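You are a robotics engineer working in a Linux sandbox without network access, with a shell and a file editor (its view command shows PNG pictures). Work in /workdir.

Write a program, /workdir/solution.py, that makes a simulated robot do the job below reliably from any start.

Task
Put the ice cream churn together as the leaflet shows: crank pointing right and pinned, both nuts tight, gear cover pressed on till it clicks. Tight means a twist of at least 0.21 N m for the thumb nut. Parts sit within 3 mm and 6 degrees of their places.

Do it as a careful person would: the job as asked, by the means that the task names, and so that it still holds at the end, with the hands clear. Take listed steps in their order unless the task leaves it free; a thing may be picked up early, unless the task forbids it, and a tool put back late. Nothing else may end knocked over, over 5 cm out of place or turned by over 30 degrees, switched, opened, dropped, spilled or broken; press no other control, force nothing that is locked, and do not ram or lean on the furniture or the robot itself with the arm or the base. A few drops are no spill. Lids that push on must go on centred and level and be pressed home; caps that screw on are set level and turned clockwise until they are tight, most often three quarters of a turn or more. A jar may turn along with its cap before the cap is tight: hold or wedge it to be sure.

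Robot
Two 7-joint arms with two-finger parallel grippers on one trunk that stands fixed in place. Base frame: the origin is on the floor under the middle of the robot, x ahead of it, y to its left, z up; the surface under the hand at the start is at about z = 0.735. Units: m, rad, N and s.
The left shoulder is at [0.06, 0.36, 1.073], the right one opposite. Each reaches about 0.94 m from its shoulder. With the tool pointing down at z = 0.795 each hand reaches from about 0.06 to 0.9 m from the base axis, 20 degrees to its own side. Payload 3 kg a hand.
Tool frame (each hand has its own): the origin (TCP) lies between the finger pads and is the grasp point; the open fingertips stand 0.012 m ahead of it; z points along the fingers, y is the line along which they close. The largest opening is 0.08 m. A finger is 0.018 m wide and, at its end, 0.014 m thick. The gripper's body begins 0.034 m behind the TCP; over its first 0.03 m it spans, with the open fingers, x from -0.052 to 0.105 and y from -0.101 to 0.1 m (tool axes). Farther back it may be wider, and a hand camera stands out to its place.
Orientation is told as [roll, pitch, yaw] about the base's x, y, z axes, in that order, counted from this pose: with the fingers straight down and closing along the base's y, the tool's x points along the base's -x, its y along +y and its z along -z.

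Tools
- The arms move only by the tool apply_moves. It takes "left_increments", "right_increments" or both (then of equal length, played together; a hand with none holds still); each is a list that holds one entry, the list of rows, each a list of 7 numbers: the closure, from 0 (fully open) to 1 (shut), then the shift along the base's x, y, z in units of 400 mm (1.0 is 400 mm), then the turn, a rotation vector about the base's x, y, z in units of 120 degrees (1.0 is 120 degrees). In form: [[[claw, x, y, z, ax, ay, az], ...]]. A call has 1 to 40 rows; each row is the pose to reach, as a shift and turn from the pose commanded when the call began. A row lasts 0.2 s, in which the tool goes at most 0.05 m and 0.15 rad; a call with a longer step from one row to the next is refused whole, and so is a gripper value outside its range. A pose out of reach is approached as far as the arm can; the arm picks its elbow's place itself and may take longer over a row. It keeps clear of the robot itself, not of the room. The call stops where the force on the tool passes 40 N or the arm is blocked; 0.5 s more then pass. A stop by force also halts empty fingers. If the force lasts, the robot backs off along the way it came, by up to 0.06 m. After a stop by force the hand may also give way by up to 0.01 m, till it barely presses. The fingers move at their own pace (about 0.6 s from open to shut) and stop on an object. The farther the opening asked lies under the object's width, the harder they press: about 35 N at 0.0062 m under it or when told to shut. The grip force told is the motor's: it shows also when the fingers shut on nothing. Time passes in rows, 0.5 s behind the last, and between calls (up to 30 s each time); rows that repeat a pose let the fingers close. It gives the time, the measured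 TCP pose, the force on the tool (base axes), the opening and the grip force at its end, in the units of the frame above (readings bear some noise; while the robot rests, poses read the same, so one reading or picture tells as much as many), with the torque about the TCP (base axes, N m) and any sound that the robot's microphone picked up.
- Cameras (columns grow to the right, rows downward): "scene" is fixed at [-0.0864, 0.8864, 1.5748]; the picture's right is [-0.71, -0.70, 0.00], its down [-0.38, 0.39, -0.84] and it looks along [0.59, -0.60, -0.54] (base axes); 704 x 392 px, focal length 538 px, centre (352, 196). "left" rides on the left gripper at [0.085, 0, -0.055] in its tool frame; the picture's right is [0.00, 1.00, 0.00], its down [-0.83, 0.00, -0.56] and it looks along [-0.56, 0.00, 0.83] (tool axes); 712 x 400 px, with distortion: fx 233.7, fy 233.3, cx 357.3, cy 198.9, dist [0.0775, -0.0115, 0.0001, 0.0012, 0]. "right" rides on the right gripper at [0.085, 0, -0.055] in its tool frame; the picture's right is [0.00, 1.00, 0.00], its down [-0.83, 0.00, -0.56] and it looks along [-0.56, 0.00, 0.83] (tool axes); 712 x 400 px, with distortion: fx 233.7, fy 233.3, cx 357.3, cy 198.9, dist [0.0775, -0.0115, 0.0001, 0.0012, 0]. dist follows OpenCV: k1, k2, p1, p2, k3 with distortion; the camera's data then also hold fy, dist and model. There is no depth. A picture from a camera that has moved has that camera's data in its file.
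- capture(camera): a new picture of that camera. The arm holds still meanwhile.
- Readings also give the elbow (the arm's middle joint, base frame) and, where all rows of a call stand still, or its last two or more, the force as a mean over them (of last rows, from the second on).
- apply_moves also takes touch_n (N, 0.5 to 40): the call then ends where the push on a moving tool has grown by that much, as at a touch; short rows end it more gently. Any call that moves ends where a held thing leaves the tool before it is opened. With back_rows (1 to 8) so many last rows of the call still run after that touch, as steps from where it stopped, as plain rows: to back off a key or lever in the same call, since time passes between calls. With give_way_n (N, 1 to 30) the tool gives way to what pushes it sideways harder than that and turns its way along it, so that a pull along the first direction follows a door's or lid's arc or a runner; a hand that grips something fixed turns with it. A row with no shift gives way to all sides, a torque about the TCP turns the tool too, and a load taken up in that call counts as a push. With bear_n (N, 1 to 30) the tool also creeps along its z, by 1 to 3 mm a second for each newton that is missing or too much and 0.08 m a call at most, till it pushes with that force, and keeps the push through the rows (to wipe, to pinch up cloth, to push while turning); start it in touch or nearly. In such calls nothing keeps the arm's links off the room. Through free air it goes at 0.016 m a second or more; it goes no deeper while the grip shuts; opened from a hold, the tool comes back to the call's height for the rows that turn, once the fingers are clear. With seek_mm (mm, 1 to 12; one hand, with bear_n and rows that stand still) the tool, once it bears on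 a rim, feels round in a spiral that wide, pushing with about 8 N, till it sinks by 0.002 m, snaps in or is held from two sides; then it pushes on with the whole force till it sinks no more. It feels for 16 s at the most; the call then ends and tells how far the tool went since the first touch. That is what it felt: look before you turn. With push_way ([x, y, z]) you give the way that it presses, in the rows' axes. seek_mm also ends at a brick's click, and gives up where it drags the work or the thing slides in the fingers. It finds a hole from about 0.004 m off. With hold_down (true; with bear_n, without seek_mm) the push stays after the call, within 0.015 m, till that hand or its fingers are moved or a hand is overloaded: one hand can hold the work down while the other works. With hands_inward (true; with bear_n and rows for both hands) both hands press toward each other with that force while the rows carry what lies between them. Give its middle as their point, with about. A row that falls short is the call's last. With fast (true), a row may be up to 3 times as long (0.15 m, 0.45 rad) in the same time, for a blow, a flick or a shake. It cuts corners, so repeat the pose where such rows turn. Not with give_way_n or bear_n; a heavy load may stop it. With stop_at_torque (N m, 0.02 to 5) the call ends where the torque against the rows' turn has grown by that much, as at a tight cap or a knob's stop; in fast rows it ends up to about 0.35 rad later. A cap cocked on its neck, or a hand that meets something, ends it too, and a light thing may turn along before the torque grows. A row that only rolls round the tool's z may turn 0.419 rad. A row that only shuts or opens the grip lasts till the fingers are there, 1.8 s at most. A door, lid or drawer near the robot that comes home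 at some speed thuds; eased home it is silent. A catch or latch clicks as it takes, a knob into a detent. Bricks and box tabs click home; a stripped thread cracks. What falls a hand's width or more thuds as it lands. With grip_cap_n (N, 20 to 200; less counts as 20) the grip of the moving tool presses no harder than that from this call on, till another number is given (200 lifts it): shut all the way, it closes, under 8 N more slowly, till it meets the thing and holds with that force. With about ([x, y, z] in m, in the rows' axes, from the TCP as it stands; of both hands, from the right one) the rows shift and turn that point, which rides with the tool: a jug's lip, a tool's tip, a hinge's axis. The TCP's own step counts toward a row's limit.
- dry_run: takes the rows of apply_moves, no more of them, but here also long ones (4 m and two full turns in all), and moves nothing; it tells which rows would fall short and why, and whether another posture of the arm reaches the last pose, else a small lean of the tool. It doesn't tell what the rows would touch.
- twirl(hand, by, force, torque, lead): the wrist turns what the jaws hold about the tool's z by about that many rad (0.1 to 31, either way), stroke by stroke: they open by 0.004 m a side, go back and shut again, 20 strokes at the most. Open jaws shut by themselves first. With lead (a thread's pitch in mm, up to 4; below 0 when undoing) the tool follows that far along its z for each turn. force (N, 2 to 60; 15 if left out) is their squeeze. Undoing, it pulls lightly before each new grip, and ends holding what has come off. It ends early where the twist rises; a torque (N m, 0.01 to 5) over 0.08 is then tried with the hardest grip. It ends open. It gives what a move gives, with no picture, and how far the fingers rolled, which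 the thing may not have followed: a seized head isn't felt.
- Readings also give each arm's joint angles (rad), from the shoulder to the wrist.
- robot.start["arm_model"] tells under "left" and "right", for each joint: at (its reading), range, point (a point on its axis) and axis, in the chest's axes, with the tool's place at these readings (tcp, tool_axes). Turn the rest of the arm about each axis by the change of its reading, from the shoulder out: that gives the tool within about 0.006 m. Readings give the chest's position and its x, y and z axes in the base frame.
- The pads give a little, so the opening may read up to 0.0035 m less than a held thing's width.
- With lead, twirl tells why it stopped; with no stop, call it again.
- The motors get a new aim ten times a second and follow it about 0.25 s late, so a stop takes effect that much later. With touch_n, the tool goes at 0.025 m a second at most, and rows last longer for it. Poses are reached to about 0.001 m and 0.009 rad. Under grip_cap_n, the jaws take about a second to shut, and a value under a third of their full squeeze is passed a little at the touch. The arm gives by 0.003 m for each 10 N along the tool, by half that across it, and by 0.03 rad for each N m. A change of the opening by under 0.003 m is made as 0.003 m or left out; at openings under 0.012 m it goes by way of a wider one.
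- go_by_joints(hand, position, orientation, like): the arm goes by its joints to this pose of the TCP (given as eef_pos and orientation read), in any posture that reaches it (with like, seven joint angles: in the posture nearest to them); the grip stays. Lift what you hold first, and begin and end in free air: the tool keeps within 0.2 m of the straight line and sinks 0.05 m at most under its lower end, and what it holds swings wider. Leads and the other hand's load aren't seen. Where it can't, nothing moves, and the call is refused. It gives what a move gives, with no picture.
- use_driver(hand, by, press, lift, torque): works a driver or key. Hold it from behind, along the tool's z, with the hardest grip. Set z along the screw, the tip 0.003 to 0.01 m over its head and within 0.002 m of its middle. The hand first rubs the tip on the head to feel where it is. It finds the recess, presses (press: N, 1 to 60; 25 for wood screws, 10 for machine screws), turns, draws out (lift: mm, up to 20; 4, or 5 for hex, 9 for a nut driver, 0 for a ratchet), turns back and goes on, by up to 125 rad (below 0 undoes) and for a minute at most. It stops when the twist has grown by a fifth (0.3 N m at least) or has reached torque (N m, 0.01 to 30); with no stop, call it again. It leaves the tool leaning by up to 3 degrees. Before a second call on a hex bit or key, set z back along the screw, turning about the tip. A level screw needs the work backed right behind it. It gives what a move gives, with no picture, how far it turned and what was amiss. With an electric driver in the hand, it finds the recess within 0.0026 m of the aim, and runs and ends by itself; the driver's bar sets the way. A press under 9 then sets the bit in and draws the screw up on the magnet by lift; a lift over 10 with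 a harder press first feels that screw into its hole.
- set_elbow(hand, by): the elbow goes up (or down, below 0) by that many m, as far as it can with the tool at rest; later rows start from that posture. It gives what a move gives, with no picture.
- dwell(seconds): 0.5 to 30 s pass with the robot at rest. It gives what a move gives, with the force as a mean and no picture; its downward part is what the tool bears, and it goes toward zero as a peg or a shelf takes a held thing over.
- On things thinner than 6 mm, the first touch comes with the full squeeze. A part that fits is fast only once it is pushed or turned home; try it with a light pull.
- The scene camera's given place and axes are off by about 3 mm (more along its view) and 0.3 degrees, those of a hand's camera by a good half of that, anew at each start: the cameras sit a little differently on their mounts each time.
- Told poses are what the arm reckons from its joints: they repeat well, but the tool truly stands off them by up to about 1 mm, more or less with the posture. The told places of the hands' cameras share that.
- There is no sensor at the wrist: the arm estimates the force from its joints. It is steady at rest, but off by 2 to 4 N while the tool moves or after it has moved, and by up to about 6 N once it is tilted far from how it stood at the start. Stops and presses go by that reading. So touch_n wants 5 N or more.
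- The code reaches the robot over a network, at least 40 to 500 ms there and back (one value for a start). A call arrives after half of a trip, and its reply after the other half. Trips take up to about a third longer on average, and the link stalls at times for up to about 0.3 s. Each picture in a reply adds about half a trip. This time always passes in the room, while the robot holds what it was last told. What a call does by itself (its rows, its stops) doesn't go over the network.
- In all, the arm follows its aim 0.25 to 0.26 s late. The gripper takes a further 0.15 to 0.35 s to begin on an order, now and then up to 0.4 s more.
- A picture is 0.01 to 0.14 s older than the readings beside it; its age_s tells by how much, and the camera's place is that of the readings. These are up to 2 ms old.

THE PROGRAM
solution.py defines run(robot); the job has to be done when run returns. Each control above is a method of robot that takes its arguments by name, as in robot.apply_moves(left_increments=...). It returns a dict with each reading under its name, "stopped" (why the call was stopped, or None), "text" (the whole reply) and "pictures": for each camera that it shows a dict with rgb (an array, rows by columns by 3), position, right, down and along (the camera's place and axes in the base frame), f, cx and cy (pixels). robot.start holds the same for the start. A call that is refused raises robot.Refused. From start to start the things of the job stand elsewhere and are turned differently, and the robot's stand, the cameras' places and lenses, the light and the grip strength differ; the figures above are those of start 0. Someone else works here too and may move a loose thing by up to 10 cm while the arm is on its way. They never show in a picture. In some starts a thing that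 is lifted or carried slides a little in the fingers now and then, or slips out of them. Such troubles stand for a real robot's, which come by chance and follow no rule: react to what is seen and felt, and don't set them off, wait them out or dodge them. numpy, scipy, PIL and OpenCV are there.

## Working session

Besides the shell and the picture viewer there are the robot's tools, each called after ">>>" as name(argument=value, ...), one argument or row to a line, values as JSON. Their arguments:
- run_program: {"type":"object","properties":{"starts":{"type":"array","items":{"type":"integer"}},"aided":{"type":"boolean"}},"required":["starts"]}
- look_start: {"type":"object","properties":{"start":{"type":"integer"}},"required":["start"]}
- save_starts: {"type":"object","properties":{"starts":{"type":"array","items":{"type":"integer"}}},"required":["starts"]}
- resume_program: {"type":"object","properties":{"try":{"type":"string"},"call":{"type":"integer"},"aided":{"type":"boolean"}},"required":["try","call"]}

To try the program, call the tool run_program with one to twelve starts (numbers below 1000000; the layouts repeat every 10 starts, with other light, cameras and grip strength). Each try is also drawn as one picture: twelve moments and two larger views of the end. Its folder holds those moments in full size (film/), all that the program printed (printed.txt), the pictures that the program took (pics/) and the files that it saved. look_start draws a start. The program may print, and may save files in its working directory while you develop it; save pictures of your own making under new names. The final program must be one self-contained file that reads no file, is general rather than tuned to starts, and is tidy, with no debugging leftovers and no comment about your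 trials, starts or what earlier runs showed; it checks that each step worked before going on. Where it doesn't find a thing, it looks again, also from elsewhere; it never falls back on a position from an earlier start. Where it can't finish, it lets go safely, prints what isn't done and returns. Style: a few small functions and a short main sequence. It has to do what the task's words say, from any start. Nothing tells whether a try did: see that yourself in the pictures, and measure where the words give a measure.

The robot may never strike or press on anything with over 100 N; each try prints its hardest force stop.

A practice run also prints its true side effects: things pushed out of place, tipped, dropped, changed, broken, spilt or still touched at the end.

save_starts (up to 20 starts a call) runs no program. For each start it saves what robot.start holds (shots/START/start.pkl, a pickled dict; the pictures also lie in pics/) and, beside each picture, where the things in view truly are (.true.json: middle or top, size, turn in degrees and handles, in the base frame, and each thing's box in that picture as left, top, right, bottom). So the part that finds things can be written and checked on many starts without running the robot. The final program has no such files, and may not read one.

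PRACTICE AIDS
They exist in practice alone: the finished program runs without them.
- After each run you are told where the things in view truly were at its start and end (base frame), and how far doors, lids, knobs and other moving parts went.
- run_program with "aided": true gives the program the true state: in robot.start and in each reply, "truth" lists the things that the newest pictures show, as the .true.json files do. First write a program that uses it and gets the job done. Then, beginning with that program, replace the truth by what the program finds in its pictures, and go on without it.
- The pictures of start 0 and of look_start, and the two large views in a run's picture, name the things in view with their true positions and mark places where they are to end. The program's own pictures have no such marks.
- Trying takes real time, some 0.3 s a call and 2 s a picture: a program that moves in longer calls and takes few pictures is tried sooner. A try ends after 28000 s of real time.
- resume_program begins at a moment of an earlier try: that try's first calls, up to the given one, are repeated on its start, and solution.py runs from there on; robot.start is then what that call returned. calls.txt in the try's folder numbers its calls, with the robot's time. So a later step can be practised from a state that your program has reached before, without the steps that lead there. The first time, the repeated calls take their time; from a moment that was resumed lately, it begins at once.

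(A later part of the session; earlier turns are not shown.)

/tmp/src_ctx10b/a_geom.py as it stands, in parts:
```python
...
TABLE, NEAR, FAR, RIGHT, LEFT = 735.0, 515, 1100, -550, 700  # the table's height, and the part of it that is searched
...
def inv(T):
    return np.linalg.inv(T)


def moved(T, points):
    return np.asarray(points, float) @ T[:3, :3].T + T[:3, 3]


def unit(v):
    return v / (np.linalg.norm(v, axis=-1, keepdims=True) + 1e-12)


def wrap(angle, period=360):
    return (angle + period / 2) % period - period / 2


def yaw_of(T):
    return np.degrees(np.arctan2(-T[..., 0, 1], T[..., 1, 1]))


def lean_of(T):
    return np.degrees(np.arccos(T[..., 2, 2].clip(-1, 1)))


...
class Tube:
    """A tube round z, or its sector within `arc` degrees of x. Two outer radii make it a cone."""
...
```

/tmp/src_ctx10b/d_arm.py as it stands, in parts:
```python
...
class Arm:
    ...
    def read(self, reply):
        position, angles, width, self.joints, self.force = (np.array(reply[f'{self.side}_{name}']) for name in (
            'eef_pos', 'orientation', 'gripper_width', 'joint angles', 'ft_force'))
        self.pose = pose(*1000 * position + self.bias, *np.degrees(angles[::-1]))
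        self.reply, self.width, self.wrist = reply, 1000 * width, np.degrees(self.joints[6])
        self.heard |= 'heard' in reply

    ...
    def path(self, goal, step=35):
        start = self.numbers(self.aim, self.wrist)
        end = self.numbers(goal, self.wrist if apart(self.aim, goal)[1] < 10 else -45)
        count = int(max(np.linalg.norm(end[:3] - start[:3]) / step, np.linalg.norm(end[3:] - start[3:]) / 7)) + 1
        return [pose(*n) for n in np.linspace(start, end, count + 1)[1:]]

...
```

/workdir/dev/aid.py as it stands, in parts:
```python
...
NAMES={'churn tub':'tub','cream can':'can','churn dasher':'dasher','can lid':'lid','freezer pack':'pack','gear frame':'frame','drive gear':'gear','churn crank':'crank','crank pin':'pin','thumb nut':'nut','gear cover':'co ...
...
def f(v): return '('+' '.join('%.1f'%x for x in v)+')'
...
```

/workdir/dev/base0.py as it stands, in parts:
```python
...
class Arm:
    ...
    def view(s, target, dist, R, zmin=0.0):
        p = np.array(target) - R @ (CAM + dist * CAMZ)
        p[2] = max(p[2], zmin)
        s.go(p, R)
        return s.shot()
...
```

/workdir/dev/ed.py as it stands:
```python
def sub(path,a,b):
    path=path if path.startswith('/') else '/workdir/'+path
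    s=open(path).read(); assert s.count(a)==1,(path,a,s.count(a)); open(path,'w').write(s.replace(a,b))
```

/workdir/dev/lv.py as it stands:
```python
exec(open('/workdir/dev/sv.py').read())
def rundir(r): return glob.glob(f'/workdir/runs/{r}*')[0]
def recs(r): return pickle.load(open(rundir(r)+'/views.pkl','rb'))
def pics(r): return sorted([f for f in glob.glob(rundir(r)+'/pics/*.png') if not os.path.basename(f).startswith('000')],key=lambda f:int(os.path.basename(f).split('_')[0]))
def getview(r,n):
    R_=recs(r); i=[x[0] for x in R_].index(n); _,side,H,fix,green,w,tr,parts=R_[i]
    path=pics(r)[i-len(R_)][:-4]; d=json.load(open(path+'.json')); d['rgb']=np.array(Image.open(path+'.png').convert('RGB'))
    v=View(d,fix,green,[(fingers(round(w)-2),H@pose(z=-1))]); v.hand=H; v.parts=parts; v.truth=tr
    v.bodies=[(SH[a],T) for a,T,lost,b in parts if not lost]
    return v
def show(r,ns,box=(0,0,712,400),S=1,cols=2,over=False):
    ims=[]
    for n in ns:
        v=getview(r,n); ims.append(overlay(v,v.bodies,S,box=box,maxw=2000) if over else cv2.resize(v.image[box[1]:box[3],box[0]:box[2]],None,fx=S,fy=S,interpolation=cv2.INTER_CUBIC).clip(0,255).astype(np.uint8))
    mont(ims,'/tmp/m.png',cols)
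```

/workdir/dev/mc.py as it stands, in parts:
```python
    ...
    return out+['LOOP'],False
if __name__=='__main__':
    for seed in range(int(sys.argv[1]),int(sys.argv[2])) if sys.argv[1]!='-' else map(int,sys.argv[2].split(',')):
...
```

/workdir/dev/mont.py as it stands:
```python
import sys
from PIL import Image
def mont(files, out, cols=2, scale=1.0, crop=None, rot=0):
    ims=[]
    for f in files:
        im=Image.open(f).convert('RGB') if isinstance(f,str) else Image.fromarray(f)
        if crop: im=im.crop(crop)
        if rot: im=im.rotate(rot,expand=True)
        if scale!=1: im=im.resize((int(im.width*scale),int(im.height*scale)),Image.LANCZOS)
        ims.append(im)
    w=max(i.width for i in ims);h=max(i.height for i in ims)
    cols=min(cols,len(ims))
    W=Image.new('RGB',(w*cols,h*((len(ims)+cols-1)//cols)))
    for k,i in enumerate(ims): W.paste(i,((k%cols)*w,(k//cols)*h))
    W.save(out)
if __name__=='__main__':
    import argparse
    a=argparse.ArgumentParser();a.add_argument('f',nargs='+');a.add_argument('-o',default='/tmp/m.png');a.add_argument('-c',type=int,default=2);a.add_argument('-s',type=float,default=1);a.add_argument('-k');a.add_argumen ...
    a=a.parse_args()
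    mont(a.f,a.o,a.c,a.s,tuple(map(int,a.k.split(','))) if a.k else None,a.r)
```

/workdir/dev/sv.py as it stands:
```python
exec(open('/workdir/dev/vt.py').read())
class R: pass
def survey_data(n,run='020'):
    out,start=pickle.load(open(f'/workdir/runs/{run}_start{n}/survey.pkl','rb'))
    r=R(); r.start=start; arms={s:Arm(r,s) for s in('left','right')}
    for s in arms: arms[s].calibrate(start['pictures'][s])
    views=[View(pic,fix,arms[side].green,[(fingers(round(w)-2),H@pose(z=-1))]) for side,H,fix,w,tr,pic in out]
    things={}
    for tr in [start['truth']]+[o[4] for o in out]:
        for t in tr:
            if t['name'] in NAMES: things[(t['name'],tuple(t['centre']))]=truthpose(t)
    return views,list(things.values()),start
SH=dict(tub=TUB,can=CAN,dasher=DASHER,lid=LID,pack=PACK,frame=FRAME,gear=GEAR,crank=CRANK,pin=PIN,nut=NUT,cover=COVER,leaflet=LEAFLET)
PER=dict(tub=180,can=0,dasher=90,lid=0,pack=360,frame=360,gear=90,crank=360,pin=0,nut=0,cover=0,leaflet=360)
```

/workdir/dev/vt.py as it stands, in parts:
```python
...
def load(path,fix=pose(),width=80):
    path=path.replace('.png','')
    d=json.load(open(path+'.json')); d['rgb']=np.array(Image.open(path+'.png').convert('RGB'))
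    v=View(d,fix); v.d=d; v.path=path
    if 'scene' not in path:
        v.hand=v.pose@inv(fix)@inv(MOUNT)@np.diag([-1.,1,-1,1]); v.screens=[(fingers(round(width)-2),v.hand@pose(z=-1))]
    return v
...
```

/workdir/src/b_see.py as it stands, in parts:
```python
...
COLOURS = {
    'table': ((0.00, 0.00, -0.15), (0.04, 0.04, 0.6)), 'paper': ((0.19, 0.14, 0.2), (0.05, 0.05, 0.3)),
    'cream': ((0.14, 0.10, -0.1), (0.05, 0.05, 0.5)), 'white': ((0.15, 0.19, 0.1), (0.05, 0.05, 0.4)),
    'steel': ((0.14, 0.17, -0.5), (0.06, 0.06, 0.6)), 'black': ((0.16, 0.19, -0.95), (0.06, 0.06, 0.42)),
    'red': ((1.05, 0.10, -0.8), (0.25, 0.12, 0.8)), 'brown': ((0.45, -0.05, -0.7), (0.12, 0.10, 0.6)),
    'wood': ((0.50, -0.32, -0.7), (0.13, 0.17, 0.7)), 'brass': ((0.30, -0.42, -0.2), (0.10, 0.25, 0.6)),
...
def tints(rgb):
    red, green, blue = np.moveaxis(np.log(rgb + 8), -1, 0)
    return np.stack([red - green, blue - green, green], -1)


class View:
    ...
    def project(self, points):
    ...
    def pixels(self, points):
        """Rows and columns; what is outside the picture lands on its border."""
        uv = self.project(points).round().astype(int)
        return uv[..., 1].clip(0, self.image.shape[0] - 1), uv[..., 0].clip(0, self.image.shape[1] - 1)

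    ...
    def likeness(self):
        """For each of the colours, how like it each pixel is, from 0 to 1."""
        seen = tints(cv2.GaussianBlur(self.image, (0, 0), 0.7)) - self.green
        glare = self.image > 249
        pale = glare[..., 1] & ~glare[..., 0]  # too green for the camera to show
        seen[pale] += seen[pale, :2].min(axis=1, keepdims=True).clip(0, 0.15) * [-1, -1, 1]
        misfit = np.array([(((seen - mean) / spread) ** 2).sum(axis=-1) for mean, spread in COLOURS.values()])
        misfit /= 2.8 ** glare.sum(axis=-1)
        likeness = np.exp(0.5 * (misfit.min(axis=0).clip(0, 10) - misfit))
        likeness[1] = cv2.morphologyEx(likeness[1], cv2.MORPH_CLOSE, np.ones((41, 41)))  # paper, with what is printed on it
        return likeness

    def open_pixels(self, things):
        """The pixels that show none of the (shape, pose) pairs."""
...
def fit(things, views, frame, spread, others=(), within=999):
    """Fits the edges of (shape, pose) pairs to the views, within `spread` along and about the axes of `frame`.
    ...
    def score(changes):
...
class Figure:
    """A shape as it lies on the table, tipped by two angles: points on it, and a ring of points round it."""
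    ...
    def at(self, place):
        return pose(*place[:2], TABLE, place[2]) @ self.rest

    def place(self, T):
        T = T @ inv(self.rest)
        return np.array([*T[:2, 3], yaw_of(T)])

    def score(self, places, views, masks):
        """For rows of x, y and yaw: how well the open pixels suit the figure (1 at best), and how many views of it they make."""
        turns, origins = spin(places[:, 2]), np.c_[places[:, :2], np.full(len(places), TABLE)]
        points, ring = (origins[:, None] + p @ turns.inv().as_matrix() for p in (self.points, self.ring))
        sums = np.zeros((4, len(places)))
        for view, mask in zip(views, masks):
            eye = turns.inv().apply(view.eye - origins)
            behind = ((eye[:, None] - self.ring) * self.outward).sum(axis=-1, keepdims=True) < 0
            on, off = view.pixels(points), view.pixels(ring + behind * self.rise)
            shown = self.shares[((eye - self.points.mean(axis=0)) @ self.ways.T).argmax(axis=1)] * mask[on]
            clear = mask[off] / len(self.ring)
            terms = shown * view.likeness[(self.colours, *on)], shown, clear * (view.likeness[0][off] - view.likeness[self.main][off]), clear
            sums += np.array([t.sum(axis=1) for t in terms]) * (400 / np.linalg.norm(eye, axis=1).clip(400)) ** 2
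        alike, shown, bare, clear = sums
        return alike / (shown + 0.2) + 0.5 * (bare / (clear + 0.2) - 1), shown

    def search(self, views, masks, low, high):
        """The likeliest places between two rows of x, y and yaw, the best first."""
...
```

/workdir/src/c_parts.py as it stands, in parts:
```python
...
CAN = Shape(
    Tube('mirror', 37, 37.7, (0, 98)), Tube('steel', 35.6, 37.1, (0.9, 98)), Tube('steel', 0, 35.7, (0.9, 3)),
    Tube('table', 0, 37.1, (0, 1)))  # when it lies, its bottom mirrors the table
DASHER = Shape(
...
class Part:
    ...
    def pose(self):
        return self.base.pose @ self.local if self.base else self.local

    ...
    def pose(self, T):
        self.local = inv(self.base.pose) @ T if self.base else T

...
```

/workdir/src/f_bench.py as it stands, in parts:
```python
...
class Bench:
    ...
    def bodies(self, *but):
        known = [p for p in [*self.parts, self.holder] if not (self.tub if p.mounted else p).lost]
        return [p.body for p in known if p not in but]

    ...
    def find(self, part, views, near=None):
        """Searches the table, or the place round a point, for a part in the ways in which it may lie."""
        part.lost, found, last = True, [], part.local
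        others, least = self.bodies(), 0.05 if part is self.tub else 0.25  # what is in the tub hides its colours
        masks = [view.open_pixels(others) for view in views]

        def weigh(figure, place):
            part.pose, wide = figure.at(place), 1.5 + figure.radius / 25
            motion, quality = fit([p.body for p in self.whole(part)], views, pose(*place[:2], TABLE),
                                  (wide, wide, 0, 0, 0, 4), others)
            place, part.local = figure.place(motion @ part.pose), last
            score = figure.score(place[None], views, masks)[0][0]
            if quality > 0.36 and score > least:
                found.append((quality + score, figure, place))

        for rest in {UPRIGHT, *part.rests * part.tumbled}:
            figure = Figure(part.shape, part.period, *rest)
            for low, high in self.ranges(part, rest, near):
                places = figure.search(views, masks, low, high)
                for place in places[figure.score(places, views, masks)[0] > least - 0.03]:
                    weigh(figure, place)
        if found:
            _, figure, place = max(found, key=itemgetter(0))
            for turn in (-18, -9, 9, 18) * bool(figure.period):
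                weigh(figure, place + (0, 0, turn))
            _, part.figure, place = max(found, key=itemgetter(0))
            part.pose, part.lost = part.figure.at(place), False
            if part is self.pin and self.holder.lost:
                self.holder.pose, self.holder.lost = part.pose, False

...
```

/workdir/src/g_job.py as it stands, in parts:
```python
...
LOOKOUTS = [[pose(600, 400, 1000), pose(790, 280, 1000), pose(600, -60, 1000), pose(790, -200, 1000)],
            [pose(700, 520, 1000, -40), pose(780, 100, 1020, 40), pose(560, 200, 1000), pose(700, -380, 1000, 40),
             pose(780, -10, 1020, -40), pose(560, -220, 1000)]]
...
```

```bash
cd /workdir && ls -t dev | head -30; cat dev/vt.py | head -40; for f in $(ls -t dev/*.py | head -8); do echo "== $f"; head -c 600 $f; done
```

```text
aid.py
mc.py
cl.py
ed.py
ls2.py
sc.py
near.py
off.py
map.py
mcl.py
slips.py
h3.py
h2.py
h1.py
cal.py
drop.py
sum.py
p2.py
ls.py
p1.py
tr.py
lv.py
res.sh
f1.py
sv.py
c1.py
t8.py
x1.py
st.py
mk.sh
import sys, json, glob, time, os, pickle
sys.path.insert(0,'/workdir/dev')
from PIL import Image
from mont import mont
for f in sorted(glob.glob('/workdir/src/*.py')): exec(compile(open(f).read(),f,'exec'))
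np.set_printoptions(precision=1,suppress=True,linewidth=200)
MOUNT=np.eye(4); MOUNT[:3,:3]=np.array([[0,1,0],[-0.8268,0,-0.5625],[-0.5625,0,0.8268]]).T; MOUNT[:3,3]=[85,0,-55]
def nums(T): return np.r_[T[:3,3],Rotation.from_matrix(T[:3,:3]).as_euler('xyz',degrees=True)[::-1]]
def load(path,fix=pose(),width=80):
    path=path.replace('.png','')
    d=json.load(open(path+'.json')); d['rgb']=np.array(Image.open(path+'.png').convert('RGB'))
    v=View(d,fix); v.d=d; v.path=path
    if 'scene' not in path:
        v.hand=v.pose@inv(fix)@inv(MOUNT)@np.diag([-1.,1,-1,1]); v.screens=[(fingers(round(width)-2),v.hand@pose(z=-1))]
    return v
def overlay(view,things,S=4,margin=15,others=(),box=None,maxw=700):
    uv=view.project(visible_edges(view,things,others,view.eye,9999)[0]); H,W=view.image.shape[:2]
    if len(uv)==0 and not box: return np.zeros((10,10,3),np.uint8)
    if box: x0,y0,x1,y1=box
    else: x0,y0=np.maximum(uv.min(0)-margin,0).astype(int); x1,y1=np.minimum(uv.max(0)+margin,[W,H]).astype(int)
    S=min(S,maxw/max(x1-x0,y1-y0))
    im=cv2.resize(view.image[y0:y1,x0:x1],None,fx=S,fy=S,interpolation=cv2.INTER_CUBIC).clip(0,255).astype(np.uint8)
    for u in (uv-[x0,y0]+0.5)*S-0.5: cv2.circle(im,tuple(np.round(u*16).astype(int)),12 if S>2 else 7,(255,0,255),-1,cv2.LINE_AA,4)
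    return im
NAMES={'churn tub':'tub','cream can':'can','churn dasher':'dasher','can lid':'lid','freezer pack':'pack','gear frame':'frame','drive gear':'gear','churn crank':'crank','crank pin':'pin','thumb nut':'nut','gear cover':'cover','leaflet':'leaflet'}
OFF={'frame':(30,0),'crank':(30,35),'pack':(10,0),'leaflet':(-96,0)}
def truthpose(t):
    n=NAMES[t['name']]; return n,pose(t['centre'][0]*1000,t['centre'][1]*1000,t['foot_top_z'][0]*1000,t['yaw']+90)@pose(*OFF.get(n,(0,0)))
def startthings(s):
    out={}
    for c in ('scene','left','right'):
        for t in json.load(open(f'/workdir/shots/{s}/pics/000_{c}.true.json'))['things']:
            if t['name'] in NAMES: out[(t['name'],tuple(t['centre']))]=truthpose(t)
    return [list(x) for x in out.values()]
class FakeRobot:
    def __init__(s,n): s.start=pickle.load(open(f'/workdir/shots/{n}/start.pkl','rb'))
== dev/aid.py


# ---- dev logging (never in the final file)
import pickle, time, traceback, warnings
warnings.filterwarnings('ignore')
np.set_printoptions(precision=1, suppress=True, linewidth=220)
NAMES={'churn tub':'tub','cream can':'can','churn dasher':'dasher','can lid':'lid','freezer pack':'pack','gear frame':'frame','drive gear':'gear','churn crank':'crank','crank pin':'pin','thumb nut':'nut','gear cover':'cover'}
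LOG=open('log.txt','w',buffering=1); LAST={}; G={}
def L(*a): print('#%d'%(G['robot']._n-1+BASE),*a,file=LOG)
BASE=0
def nums(T): return np.r_[T[:3,3],Rotation.from_matrix(T[:3,:3]).as_eule== dev/mc.py
# random landings after a slip, ideal execution: python3 dev/mc.py seed0 seed1 [names]
exec(open('/workdir/dev/p1.py').read().split("if __name__")[0])
from copy import deepcopy
BASE={}
def fresh(n):
    if n not in BASE:
        job=bench_of(n); BASE[n]=(job,[p.local for p in job.bench.parts])
    job,Ts=BASE[n]
    for p,T in zip(job.bench.parts,Ts): p.base,p.local,p.lost,p.figure=None,T,False,Figure(p.shape,p.period,0,0)
    return job
def lie(p,T):
    T,rest=min(((U,r) for U in T@p.turns() for r in p.rests),key=lambda x:np.linalg.norm(pose(pitch=x[1][0],roll=x[1][1])[2,:3]-x[0][2,:3]))
   == dev/cl.py
# views of a run of the clean file: cview(run, call number)
exec(open('/workdir/dev/lv.py').read())
def readpic(path):
    d=json.load(open(path[:-4]+'.json')); d['rgb']=np.array(Image.open(path).convert('RGB')); return d
@cache
def calib(r,side):
    a=Arm.__new__(Arm); a.bias=np.zeros(3); a.pose=pose(); a.calibrate(readpic(rundir(r)+f'/pics/000_{side}.png')); return a
def cview(r,n,w=80):
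    caps=[int(l.split()[0]) for l in open(rundir(r)+'/calls.txt') if l.split()[-1:]==['capture']]
    path=pics(r)[caps.index(n)]; d=readpic(path); a=calib(r,path[:-4].split('_')[-1]); H=View(d).pose@inv(CA== dev/ed.py
def sub(path,a,b):
    path=path if path.startswith('/') else '/workdir/'+path
    s=open(path).read(); assert s.count(a)==1,(path,a,s.count(a)); open(path,'w').write(s.replace(a,b))
== dev/ls2.py
exec(open("/workdir/dev/mc.py").read().rsplit("if __name__",1)[0])
def state(path):
    job=fresh(40); B=job.bench
    n,i,ps,ar=pickle.load(open(path,'rb'))
    for p,(T,m,lost,tip,tu) in zip(B.parts+[B.leaflet,B.holder],ps): p.local,p.base,p.lost,p.figure,p.tumbled=T,p.parent if m else None,lost,tip and Figure(p.shape,p.period,*tip),tu
    return job,B.parts[i]
== dev/sc.py
# colour score and edge quality at the true places: python3 dev/sc.py LEVEL RUN...   (LEVEL: table green to scale the pictures to, 0 = as they are)
exec(open('/workdir/dev/lv.py').read())
np.set_printoptions(precision=2)
def start_pic(r,side,gain):
    p=rundir(r)+f'/pics/000_{side}'; d=json.load(open(p+'.json')); d['rgb']=(np.array(Image.open(p+'.png').convert('RGB'))*gain).clip(0,255); return d
class A(Arm):
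    def __init__(s): s.bias=np.zeros(3); s.pose=pose()
def views_of(r,ns,level):
    R_=recs(r); out=[]; cal={}
    for n in ns:
        rec=[x for x in R_ if x[0]==n][0]; side=rec[1]
  == dev/near.py
import glob,re,sys,numpy as np
for pre in sys.argv[1:]:
  for d in sorted(glob.glob('/workdir/runs/%s*'%pre)):
    L=open(d+'/log.txt').read().split('\n'); out=[]; n={}
    for l in L:
        m=re.search(r'held (\w+) q(\S+)',l)
        if m: n.setdefault(m.group(1),[]).append(float(m.group(2)))
        if re.search('RECOVER|SHOVE|PUT DOWN|LEAN|CHECK|LOST',l): out.append(l[:110])
    print(d[14:],'tries:',' '.join('%s%d(%.2f)'%(k,len(v),min(v)) for k,v in n.items()))
    print('   low q:',[ (m.group(1),m.group(2),m.group(3)) for l in L for m in [re.search(r'(#\d+) +meas (\w+) q(\S+)',l)] if m == dev/off.py
import pickle,sys,numpy as np
np.set_printoptions(precision=1,suppress=True)
for v in pickle.load(open(sys.argv[1]+'/views.pkl','rb')):
    tr={t['name']:t for t in v[6] or []}
    if 'churn tub' in tr:
        c=np.array(tr['churn tub']['centre'])*1000
        print('  #%d'%v[0],c[:2],tr['churn tub']['yaw'],*['%s %s t%s'%(k.split()[-1],np.array(tr[k]['centre'])*1000-c,tr[k]['tilt']) for k in ('cream can','churn dasher','can lid','gear frame') if k in tr and np.linalg.norm(np.array(tr[k]['centre'])[:2]*1000-c[:2])<40])
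```

```bash
cd /workdir && export OMP_NUM_THREADS=1 OPENBLAS_NUM_THREADS=1; cat > dev/wf.py <<'EOF'
# regression of the wide search after slips: python dev/wf.py collect | python dev/wf.py k n [names]
exec(open('/workdir/dev/lv.py').read())
import re
def collect():
    cases=[]
    for d in sorted(glob.glob('/workdir/runs/0[45]*')):
        r=os.path.basename(d)
        if not os.path.exists(d+'/views.pkl') or not os.path.exists(d+'/log.txt') or r<'044': continue
        try: R_=recs(r)
        except Exception as e: continue
        if not R_ or len(R_[0])!=8 or len(pics(r))<len(R_): continue
        look=[[np.linalg.norm(x[2][:3,3]-H[:3,3]*[1,1,0]-[0,0,x[2][2,3]])<25 and abs(wrap(yaw_of(x[2])-yaw_of(H)))<4 for H in LOOKOUTS[0]+LOOKOUTS[1]] for x in R_]
        states={int(f.split('_')[-1][:-4]):f for f in glob.glob(d+'/state_*.pkl')}
        finds=[(int(m[1]),m[2],m[3]) for m in re.finditer(r'#(\d+) find (\w+) wide (.*)',open(d+'/log.txt').read())]
        seen=set()
        for i in range(4,len(R_)-3):
            if all(look[i+k][k] for k in range(4)):
                n=10 if i+9<len(R_) and all(look[i+k][k] for k in range(10)) else 4
                st=[s for s in states if 0<s<R_[i][0]]
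                if not st: continue
                try: _,_,ps,_=pickle.load(open(states[max(st)],'rb'))
                except Exception: continue
                if len(ps[0])!=5: continue
                parts=R_[i+3][7]; tr={}
                for x in R_[i:i+n+3]:
                    for t in x[6] or []: tr[(t['name'],tuple(np.round(t['centre'],2)))]=t
                for j,(name,T,lost,b) in enumerate(parts):
                    if not lost or name=='tub' or parts[0][2]: continue
                    ts=[t for t in tr.values() if NAMES.get(t['name'])==name and 0.735<t['centre'][2]<0.805 and not any(a==name and not l and np.linalg.norm(moved(U,SH[a].middle)-np.array(t['centre'])*1000)<15 for a,U,l,_ in parts)]
                    ts=[t for t in ts if np.linalg.norm(np.array(t['centre'][:2])*1000-parts[0][1][:2,3])>85]
                    if len(ts)==1 and (name,tuple(np.round(ts[0]['centre'],2))) not in seen:
                        seen.add((name,tuple(np.round(ts[0]['centre'],2))))
                        cases.append(dict(run=r,ns=[x[0] for x in R_[i:i+n]],j=j,parts=parts,ps=ps,t=ts[0],was=[f[2][:40] for f in finds if f[1]==name and R_[i][0]<f[0]<=R_[i+n-1][0]]))
    pickle.dump(cases,open('/workdir/dev/wf.pkl','wb')); print(len(cases))
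    import collections; print(collections.Counter((c['parts'][c['j']][0],c['t']['tilt']>20) for c in cases))
def bench_for(c):
    B=Bench()
    for p,(T,m,lost,tip,tu) in zip(B.parts+[B.leaflet,B.holder],c['ps']): p.local,p.lost,p.tumbled=T,lost,tu
    for p,(name,T,lost,b) in zip(B.parts,c['parts']): p.local,p.lost=T,lost
    p=B.parts[c['j']]; p.tumbled=True
    return B,p
def one(c):
    B,p=bench_for(c); views=[getview(c['run'],n) for n in c['ns']]; t=c['t']; cen=np.array(t['centre'])*1000; t0=time.time()
    for k in sorted({4,len(views)}):
        B.find(p,views[:k])
        if not p.lost: break
    err=None if p.lost else np.linalg.norm((p.middle-cen)[:2]); ok='LOST' if p.lost else 'ok' if err<25 else 'WRONG'
    print(ok,c['run'],c['ns'][0],p.name,cen.round().astype(int).tolist(),'tilt',t['tilt'],'views %d/%d'%(k,len(views)),'' if p.lost else 'err %.0f tilt %.0f dyaw %.0f'%(err,lean_of(p.pose),wrap(yaw_of(p.pose)-t['yaw']-90)),'%.0fs'%(time.time()-t0),flush=True)
if __name__=='__main__' and len(sys.argv)>1:
    if sys.argv[1]=='collect': collect()
    else:
        cases=[c for c in pickle.load(open('/workdir/dev/wf.pkl','rb')) if len(sys.argv)<4 or c['parts'][c['j']][0] in sys.argv[3].split(',')]
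        for c in cases[int(sys.argv[1])::int(sys.argv[2])]: one(c)
EOF
python dev/wf.py collect
```

```text
144
Counter({('can', False): 19, ('pack', True): 18, ('nut', False): 16, ('can', True): 13, ('pack', False): 12, ('frame', False): 11, ('dasher', False): 10, ('nut', True): 9, ('lid', False): 8, ('gear', False): 7, ('dasher', True): 4, ('cover', True): 3, ('cover', False): 3, ('crank', False): 3, ('crank', True): 3, ('pin', False): 2, ('pin', True): 2, ('gear', True): 1})
```

```bash
cd /workdir && export OMP_NUM_THREADS=1 OPENBLAS_NUM_THREADS=1; (python dev/wf.py 0 2 can > /tmp/w0.txt & python dev/wf.py 1 2 can > /tmp/w1.txt; wait); sort /tmp/w0.txt /tmp/w1.txt
```

```text
LOST 051_start77 79 can [684, 213, 773] tilt 90 views 4/4  7s
LOST 054_start90 87 can [910, 352, 773] tilt 90 views 10/10  23s
LOST 054_start91 87 can [972, 309, 773] tilt 90 views 10/10  16s
LOST 054_start94 47 can [908, 161, 773] tilt 90 views 10/10  18s
LOST 054_start95 77 can [923, 155, 773] tilt 90 views 10/10  22s
ok 049_start60 48 can [856, 304, 784] tilt 0 views 4/4 err 1 tilt 0 dyaw 70 7s
ok 049_start61 49 can [780, 236, 784] tilt 0 views 4/4 err 1 tilt 0 dyaw -79 7s
ok 049_start62 121 can [859, 173, 773] tilt 90 views 4/4 err 2 tilt 90 dyaw 1 7s
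ok 049_start62 85 can [843, 299, 784] tilt 0 views 4/4 err 2 tilt 0 dyaw 66 7s
ok 049_start65 69 can [921, 253, 784] tilt 0 views 4/4 err 0 tilt 0 dyaw -32 8s
ok 049_start66 196 can [805, 403, 773] tilt 90 views 4/4 err 1 tilt 90 dyaw -179 7s
ok 049_start66 48 can [809, 408, 773] tilt 90 views 4/4 err 1 tilt 90 dyaw -179 7s
ok 049_start67 78 can [834, 224, 784] tilt 0 views 4/4 err 2 tilt 0 dyaw 34 7s
ok 049_start69 114 can [850, 291, 784] tilt 0 views 4/4 err 1 tilt 0 dyaw 55 7s
ok 049_start69 77 can [855, 290, 784] tilt 0 views 4/4 err 1 tilt 0 dyaw 57 8s
ok 051_start71 49 can [878, 294, 784] tilt 0 views 4/4 err 1 tilt 0 dyaw 88 7s
ok 051_start74 50 can [740, 264, 773] tilt 90 views 4/4 err 1 tilt 90 dyaw -180 7s
ok 051_start75 78 can [868, 270, 784] tilt 0 views 4/4 err 1 tilt 0 dyaw 86 7s
ok 053_start81 47 can [874, 303, 784] tilt 0 views 4/4 err 1 tilt 0 dyaw -42 7s
ok 053_start81 82 can [867, 319, 784] tilt 0 views 4/4 err 1 tilt 0 dyaw -47 7s
ok 053_start83 69 can [905, 280, 784] tilt 0 views 4/4 err 1 tilt 0 dyaw -51 7s
ok 054_start90 49 can [818, 258, 784] tilt 0 views 4/4 err 0 tilt 0 dyaw 129 8s
ok 054_start91 49 can [889, 318, 784] tilt 0 views 4/4 err 2 tilt 0 dyaw 82 8s
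ok 054_start92 76 can [856, 193, 773] tilt 90 views 4/4 err 1 tilt 90 dyaw -180 8s
ok 054_start93 137 can [861, 265, 784] tilt 0 views 4/4 err 1 tilt 0 dyaw -100 7s
ok 054_start93 78 can [743, 203, 773] tilt 90 views 4/4 err 1 tilt 90 dyaw 179 7s
ok 054_start96 47 can [915, 402, 773] tilt 90 views 4/4 err 1 tilt 90 dyaw -1 8s
ok 054_start97 115 can [890, 277, 784] tilt 0 views 4/4 err 0 tilt 0 dyaw 80 7s
ok 054_start97 78 can [869, 275, 784] tilt 0 views 4/4 err 1 tilt 0 dyaw 139 7s
ok 054_start98 78 can [852, 241, 784] tilt 0 views 4/4 err 1 tilt 0 dyaw 120 7s
ok 054_start99 115 can [775, 213, 773] tilt 90 views 4/10 err 2 tilt 90 dyaw 180 8s
ok 054_start99 78 can [859, 288, 784] tilt 0 views 4/4 err 1 tilt 0 dyaw 74 7s
```

```bash
cd /workdir && cp -r src /tmp/src_ctx11a && export OMP_NUM_THREADS=1 OPENBLAS_NUM_THREADS=1; cat > /tmp/e.py <<'EOF'
exec(open('/workdir/dev/ed.py').read())
sub('src/b_see.py','''            terms = shown * view.likeness[(self.colours, *on)], shown, clear * (view.likeness[0][off] - view.likeness[self.main][off]), clear
''','''            alike = view.likeness[(self.colours, *on)] - (self.colours == 0)  # to look like the table speaks for nothing
            bare = view.likeness[0][off] - view.likeness[self.main][off]
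            terms = shown * alike, shown * (self.colours > 0), clear * bare, clear
''')
sub('src/f_bench.py','''        masks = [view.open_pixels(others) for view in views]
''','''        backdrop = [self.leaflet.body] if not self.leaflet.lost else []
        masks = [view.open_pixels(others + backdrop) for view in views]
''')
sub('src/b_see.py','''        misfit = np.array([(((seen - mean) / spread) ** 2).sum(axis=-1) for mean, spread in COLOURS.values()])
''','''        misfit = np.array([(((seen - mean) / spread) ** 2).sum(axis=-1) for mean, spread in COLOURS.values()], np.float32)
''')
EOF
python /tmp/e.py
cat > /tmp/t3.py <<'EOF'
import sys; sys.argv=sys.argv[:1]
exec(open('/workdir/dev/wf.py').read())
cases=[c for c in pickle.load(open('/workdir/dev/wf.pkl','rb')) if c['j']==1 and c['t']['tilt']>20]
for c in cases:
    B,p=bench_for(c); views=[getview(c['run'],n) for n in c['ns']]; t=c['t']; cen=np.array(t['centre'])*1000
    others=B.bodies(); fig=Figure(CAN,0,90,0); vs_=views[:4]
    masks=[v.open_pixels(others+[B.leaflet.body]) for v in vs_]; res=[]
    for k in (90,270):
        T=fig.at(np.array([*cen[:2],t['yaw']+k])); m,q=fit([(CAN,T)],vs_,pose(*cen[:2],TABLE),(3,3,0,0,0,4),others); pl=fig.place(m@T)
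        s,sh=fig.score(pl[None],vs_,masks); res.append('%.0f: s%.2f sh%.2f q%.2f'%(pl[2],s[0],sh[0],q))
    pl=fig.search(vs_,masks,np.array([NEAR,RIGHT,-360]),np.array([FAR,LEFT,360]))
    print(c['run'],cen.round(),res,[((p-[*cen[:2],0]).round().astype(int).tolist(),float(round(s,2))) for p,s in zip(pl[:3],fig.score(pl,vs_,masks)[0])])
EOF
python /tmp/t3.py
```

```text
049_start62 [859. 173. 773.] ['-82: s0.40 sh1.30 q0.54', '98: s0.20 sh1.52 q0.55'] [([-3, 4, 275], 0.44), ([1, -8, 93], 0.32), ([-2, -3, 246], 0.31)]
049_start66 [809. 408. 773.] ['144: s0.43 sh1.65 q0.54', '-36: s0.47 sh1.42 q0.60'] [([-1, 0, -32], 0.5), ([14, 6, 140], 0.5), ([-1, -11, 118], 0.43)]
049_start66 [805. 403. 773.] ['145: s0.53 sh1.56 q0.56', '-35: s0.59 sh1.35 q0.60'] [([0, 1, 324], 0.59), ([2, -2, 143], 0.57), ([-2, -5, 172], 0.46)]
051_start74 [740. 264. 773.] ['9: s0.02 sh1.45 q0.55', '-171: s0.54 sh2.24 q0.56'] [([2, -1, 188], 0.54), ([0, 9, 162], 0.37), ([-37, -2, -19], 0.32)]
051_start77 [684. 213. 773.] ['-5: s0.06 sh1.01 q0.60', '174: s0.48 sh1.71 q0.62'] [([1, 0, 171], 0.51), ([-20, -25, -265], 0.39), ([-16, 3, -360], 0.37)]
054_start90 [910. 352. 773.] ['-76: s0.19 sh0.57 q0.61', '104: s0.40 sh0.40 q0.63'] [([-12, -1, -267], 0.58), ([-6, 3, -237], 0.57), ([-18, -4, -296], 0.47)]
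054_start91 [972. 309. 773.] ['-8: s0.08 sh0.22 q0.56', '172: s0.00 sh1.13 q0.51'] [([51, -347, 153], 0.37), ([-454, -402, -284], 0.31), ([58, -360, 123], 0.3)]
054_start92 [856. 193. 773.] ['97: s0.26 sh1.23 q0.57', '-84: s0.42 sh1.10 q0.60'] [([-3, 3, 275], 0.46), ([-3, -8, 87], 0.41), ([-88, -743, -29], 0.37)]
054_start93 [743. 203. 773.] ['2: s0.10 sh1.13 q0.60', '-178: s0.42 sh1.44 q0.67'] [([1, 3, -180], 0.43), ([6, -753, -341], 0.33), ([-227, -520, 89], 0.32)]
054_start94 [908. 161. 773.] ['-110: s0.42 sh1.65 q0.55', '71: s0.26 sh1.77 q0.51'] [([-1, 1, -104], 0.52), ([-6, -10, 97], 0.45), ([-384, 85, 271], 0.41)]
054_start95 [923. 155. 773.] ['-53: s0.34 sh0.49 q0.60', '127: s0.14 sh0.68 q0.55'] [([2, 4, -67], 0.38), ([-8, -2, -14], 0.35), ([-3, 7, -257], 0.32)]
054_start96 [915. 402. 773.] ['62: s0.59 sh0.69 q0.58', '-118: s0.45 sh1.53 q0.51'] [([7, -5, 77], 0.67), ([-3, 1, -312], 0.63), ([18, 4, -257], 0.63)]
054_start99 [775. 213. 773.] ['58: s0.33 sh1.52 q0.69', '-122: s0.30 sh1.44 q0.61'] [([11, 4, 67], 0.41), ([9, 3, 241], 0.34), ([-255, 190, 75], 0.33)]
```

```bash
cd /workdir && export OMP_NUM_THREADS=1 OPENBLAS_NUM_THREADS=1; cat > /tmp/e.py <<'EOF'
exec(open('/workdir/dev/ed.py').read())
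sub('src/c_parts.py','''    Tube('table', 0, 37.1, (0, 1)))''','''    Tube('mirror', 19.9, 37.1, (0, 1)), Tube('table', 0, 20, (0, 1)))''')
EOF
python /tmp/e.py; python /tmp/t3.py
cat > /tmp/t4.py <<'EOF'
import sys; sys.argv=sys.argv[:1]
exec(open('/workdir/dev/wf.py').read())
cases=[c for c in pickle.load(open('/workdir/dev/wf.pkl','rb')) if c['j']==1 and c['t']['tilt']>20 and c['run'] in('054_start91','054_start99','054_start90')]
ims=[]
for c in cases:
    B,p=bench_for(c); views=[getview(c['run'],n) for n in c['ns'][:4]]; t=c['t']; cen=np.array(t['centre'])*1000
    others=B.bodies(); fig=Figure(CAN,0,90,0)
    pl=np.array([*cen[:2],{'054_start91':-8,'054_start99':-122,'054_start90':104}[c['run']]]); T=pose(*pl[:2],TABLE,pl[2])
    for v in views:
        m=v.open_pixels(others+[B.leaflet.body]); uv=v.project(cen[None])[0]
        x=int(np.clip(uv[0]-70,0,712-140)); y=int(np.clip(uv[1]-55,0,400-110))
        im=v.image*np.where(m,1,0.55)[...,None]
        im=cv2.resize(im[y:y+110,x:x+140].astype(np.float32),None,fx=2.5,fy=2.5,interpolation=cv2.INTER_CUBIC).clip(0,255).astype(np.uint8)
        eye=moved(inv(T),v.eye); sh=fig.shares[((eye-fig.points.mean(axis=0))@fig.ways.T).argmax()]
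        P=moved(T,fig.points); lk=v.likeness[(fig.colours,*v.pixels(P))]
        for u,s,l in zip(v.project(P),sh,lk):
            if s>0.002: cv2.circle(im,tuple(((u-[x,y]+0.5)*2.5).astype(int)),2,(int(255*(1-l)),int(255*l),0),-1)
        P=moved(T,fig.ring); behind=((eye-fig.ring)*fig.outward).sum(-1,keepdims=True)<0; P=P+behind*fig.rise
        lk=v.likeness[0][v.pixels(P)]
        for u,l in zip(v.project(P),lk): cv2.circle(im,tuple(((u-[x,y]+0.5)*2.5).astype(int)),2,(int(255*(1-l)),0,255),-1)
        ims.append(im)
mont(ims,'/tmp/m.png',4)
EOF
python /tmp/t4.py
```

```text
049_start62 [859. 173. 773.] ['-82: s0.43 sh1.47 q0.54', '98: s0.23 sh1.50 q0.55'] [([-3, 2, 277], 0.47), ([-3, -6, -110], 0.32), ([-111, -723, -39], 0.3)]
049_start66 [809. 408. 773.] ['144: s0.46 sh1.53 q0.54', '-36: s0.43 sh1.59 q0.60'] [([6, 0, 145], 0.51), ([4, 3, -45], 0.45), ([-9, -8, 109], 0.44)]
049_start66 [805. 403. 773.] ['145: s0.59 sh1.48 q0.56', '-35: s0.53 sh1.48 q0.60'] [([1, 1, 146], 0.6), ([-2, 0, -34], 0.57), ([-4, -7, 174], 0.47)]
051_start74 [740. 264. 773.] ['9: s0.28 sh1.86 q0.55', '-171: s0.60 sh2.32 q0.56'] [([0, 0, -180], 0.54), ([0, 10, -152], 0.39), ([23, 6, 190], 0.38)]
051_start77 [684. 213. 773.] ['-5: s0.19 sh1.17 q0.60', '174: s0.44 sh1.66 q0.62'] [([-20, -24, 93], 0.45), ([1, 7, -198], 0.44), ([-1, 8, -169], 0.42)]
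054_start90 [910. 352. 773.] ['-76: s0.28 sh0.49 q0.61', '104: s0.36 sh0.60 q0.63'] [([-7, 1, 122], 0.54), ([-32, 22, -340], 0.47), ([-5, 4, 306], 0.42)]
054_start91 [972. 309. 773.] ['-8: s0.17 sh0.26 q0.56', '172: s-0.03 sh1.15 q0.51'] [([-451, -138, 252], 0.37), ([-452, -71, 251], 0.36), ([-455, -334, -109], 0.35)]
054_start92 [856. 193. 773.] ['97: s0.31 sh1.45 q0.57', '-84: s0.44 sh1.23 q0.60'] [([-2, 4, 274], 0.48), ([-45, -742, -43], 0.41), ([-103, -741, 347], 0.4)]
054_start93 [743. 203. 773.] ['2: s-0.03 sh1.11 q0.60', '-178: s0.41 sh1.45 q0.67'] [([0, -2, 185], 0.45), ([-9, -753, -21], 0.41), ([31, -751, 314], 0.39)]
054_start94 [908. 161. 773.] ['-110: s0.40 sh1.79 q0.55', '71: s0.38 sh1.58 q0.51'] [([-1, 1, -103], 0.5), ([-7, -4, 85], 0.48), ([-8, -1, -73], 0.44)]
054_start95 [923. 155. 773.] ['-53: s0.39 sh0.57 q0.60', '127: s0.25 sh0.80 q0.55'] [([0, -5, 307], 0.41), ([12, -30, -244], 0.37), ([-5, 15, -21], 0.37)]
054_start96 [915. 402. 773.] ['62: s0.69 sh0.97 q0.58', '-118: s0.42 sh1.52 q0.51'] [([6, -1, -297], 0.72), ([-11, 11, 21], 0.64), ([15, 0, -267], 0.64)]
054_start99 [775. 213. 773.] ['58: s0.27 sh1.52 q0.69', '-122: s0.30 sh1.46 q0.61'] [([10, 4, -109], 0.41), ([-255, 190, 251], 0.38), ([-253, 214, -109], 0.37)]
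```

View /tmp/m.png

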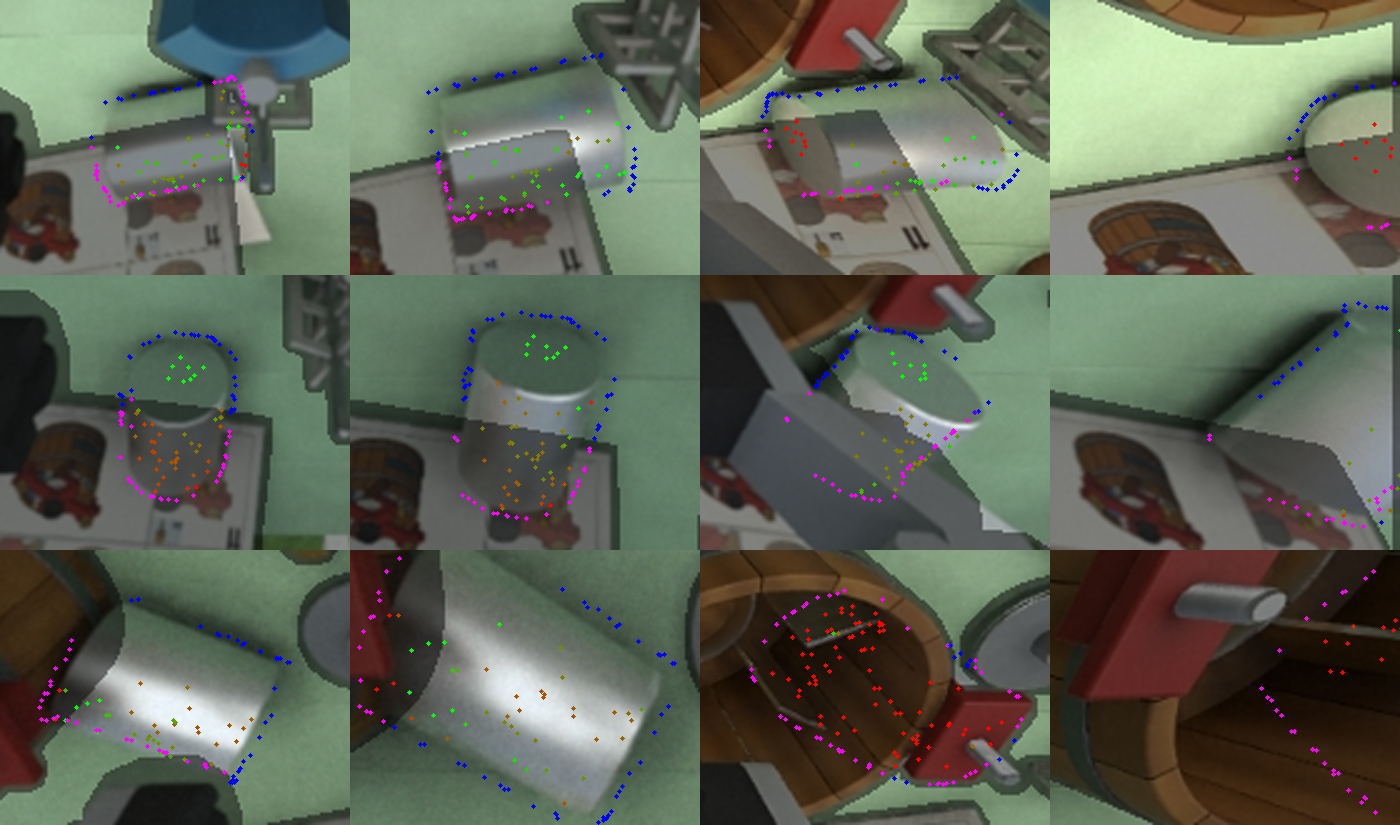

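```bash
cd /workdir && export OMP_NUM_THREADS=1 OPENBLAS_NUM_THREADS=1; cat > /tmp/t5.py <<'EOF'
import sys; sys.argv=sys.argv[:1]
exec(open('/workdir/dev/wf.py').read())
np.set_printoptions(precision=2)
cases=[c for c in pickle.load(open('/workdir/dev/wf.pkl','rb')) if c['j']==1 and c['t']['tilt']>20]
skin,nrm=CAN.skin(3)
for c in cases:
    B,p=bench_for(c); views=[getview(c['run'],n) for n in c['ns'][:4]]; t=c['t']; cen=np.array(t['centre'])*1000
    others=B.bodies(); fig=Figure(CAN,0,90,0); T=fig.at(np.array([*cen[:2],t['yaw']+90])); P=moved(T,skin); N=nrm@T[:3,:3].T
    k=(N[:,2]>0.6)&(np.hypot(skin[:,0],skin[:,1])>37.3)&(skin[:,2]>8)&(skin[:,2]<90); P,N=P[k],N[k]; A=[];L_=[]
    for v in views:
        m=v.open_pixels(others); px=v.pixels(P); ok=m[px]&((N*unit(v.eye-P)).sum(1)>0.3)
        A.append((tints(cv2.GaussianBlur(v.image,(0,0),0.7))-v.green)[px][ok]); L_.append(v.likeness[:,px[0],px[1]].T[ok])
    A=np.vstack(A); L_=np.vstack(L_)
    print(c['run'],len(A),*np.percentile(A,[10,50,90],axis=0).T,'steel %.2f  st|wh %.2f table %.2f'%(L_[:,4].mean(),L_[:,3:6].max(1).mean(),L_[:,0].mean()))
EOF
python /tmp/t5.py
```

```text
049_start62 997 [0.14 0.17 0.19] [0.13 0.19 0.22] [-0.09  0.08  0.52] steel 0.60  st|wh 0.93 table 0.00
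049_start66 1013 [0.13 0.15 0.16] [0.15 0.2  0.24] [-0.11  0.21  0.54] steel 0.73  st|wh 0.99 table 0.10
049_start66 930 [0.13 0.15 0.16] [0.15 0.21 0.24] [-0.16  0.14  0.54] steel 0.72  st|wh 0.98 table 0.08
051_start74 1202 [0.08 0.14 0.2 ] [0.14 0.21 0.28] [-0.43  0.07  0.5 ] steel 0.75  st|wh 0.95 table 0.04
051_start77 731 [0.08 0.12 0.16] [0.19 0.23 0.25] [-0.23  0.15  0.53] steel 0.80  st|wh 0.99 table 0.10
054_start90 1030 [0.11 0.13 0.16] [0.16 0.19 0.22] [-0.14  0.03  0.36] steel 0.74  st|wh 0.98 table 0.03
054_start91 1054 [0.15 0.2  0.23] [0.14 0.16 0.22] [0.01 0.15 0.21] steel 0.42  st|wh 0.65 table 0.00
054_start92 753 [0.12 0.16 0.19] [0.14 0.2  0.23] [-0.13  0.09  0.47] steel 0.65  st|wh 0.97 table 0.04
054_start93 760 [0.12 0.15 0.2 ] [0.19 0.21 0.24] [-0.27  0.17  0.54] steel 0.54  st|wh 0.97 table 0.00
054_start94 1162 [0.08 0.1  0.18] [0.19 0.22 0.23] [-0.01  0.09  0.48] steel 0.64  st|wh 0.99 table 0.00
054_start95 789 [0.12 0.16 0.21] [0.12 0.18 0.27] [-0.15 -0.02  0.39] steel 0.64  st|wh 0.83 table 0.00
054_start96 1183 [0.09 0.11 0.15] [0.17 0.22 0.24] [-0.43 -0.21 -0.1 ] steel 0.95  st|wh 1.00 table 0.00
054_start99 793 [0.12 0.16 0.18] [0.15 0.21 0.23] [-0.19  0.09  0.54] steel 0.58  st|wh 0.98 table 0.00
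```

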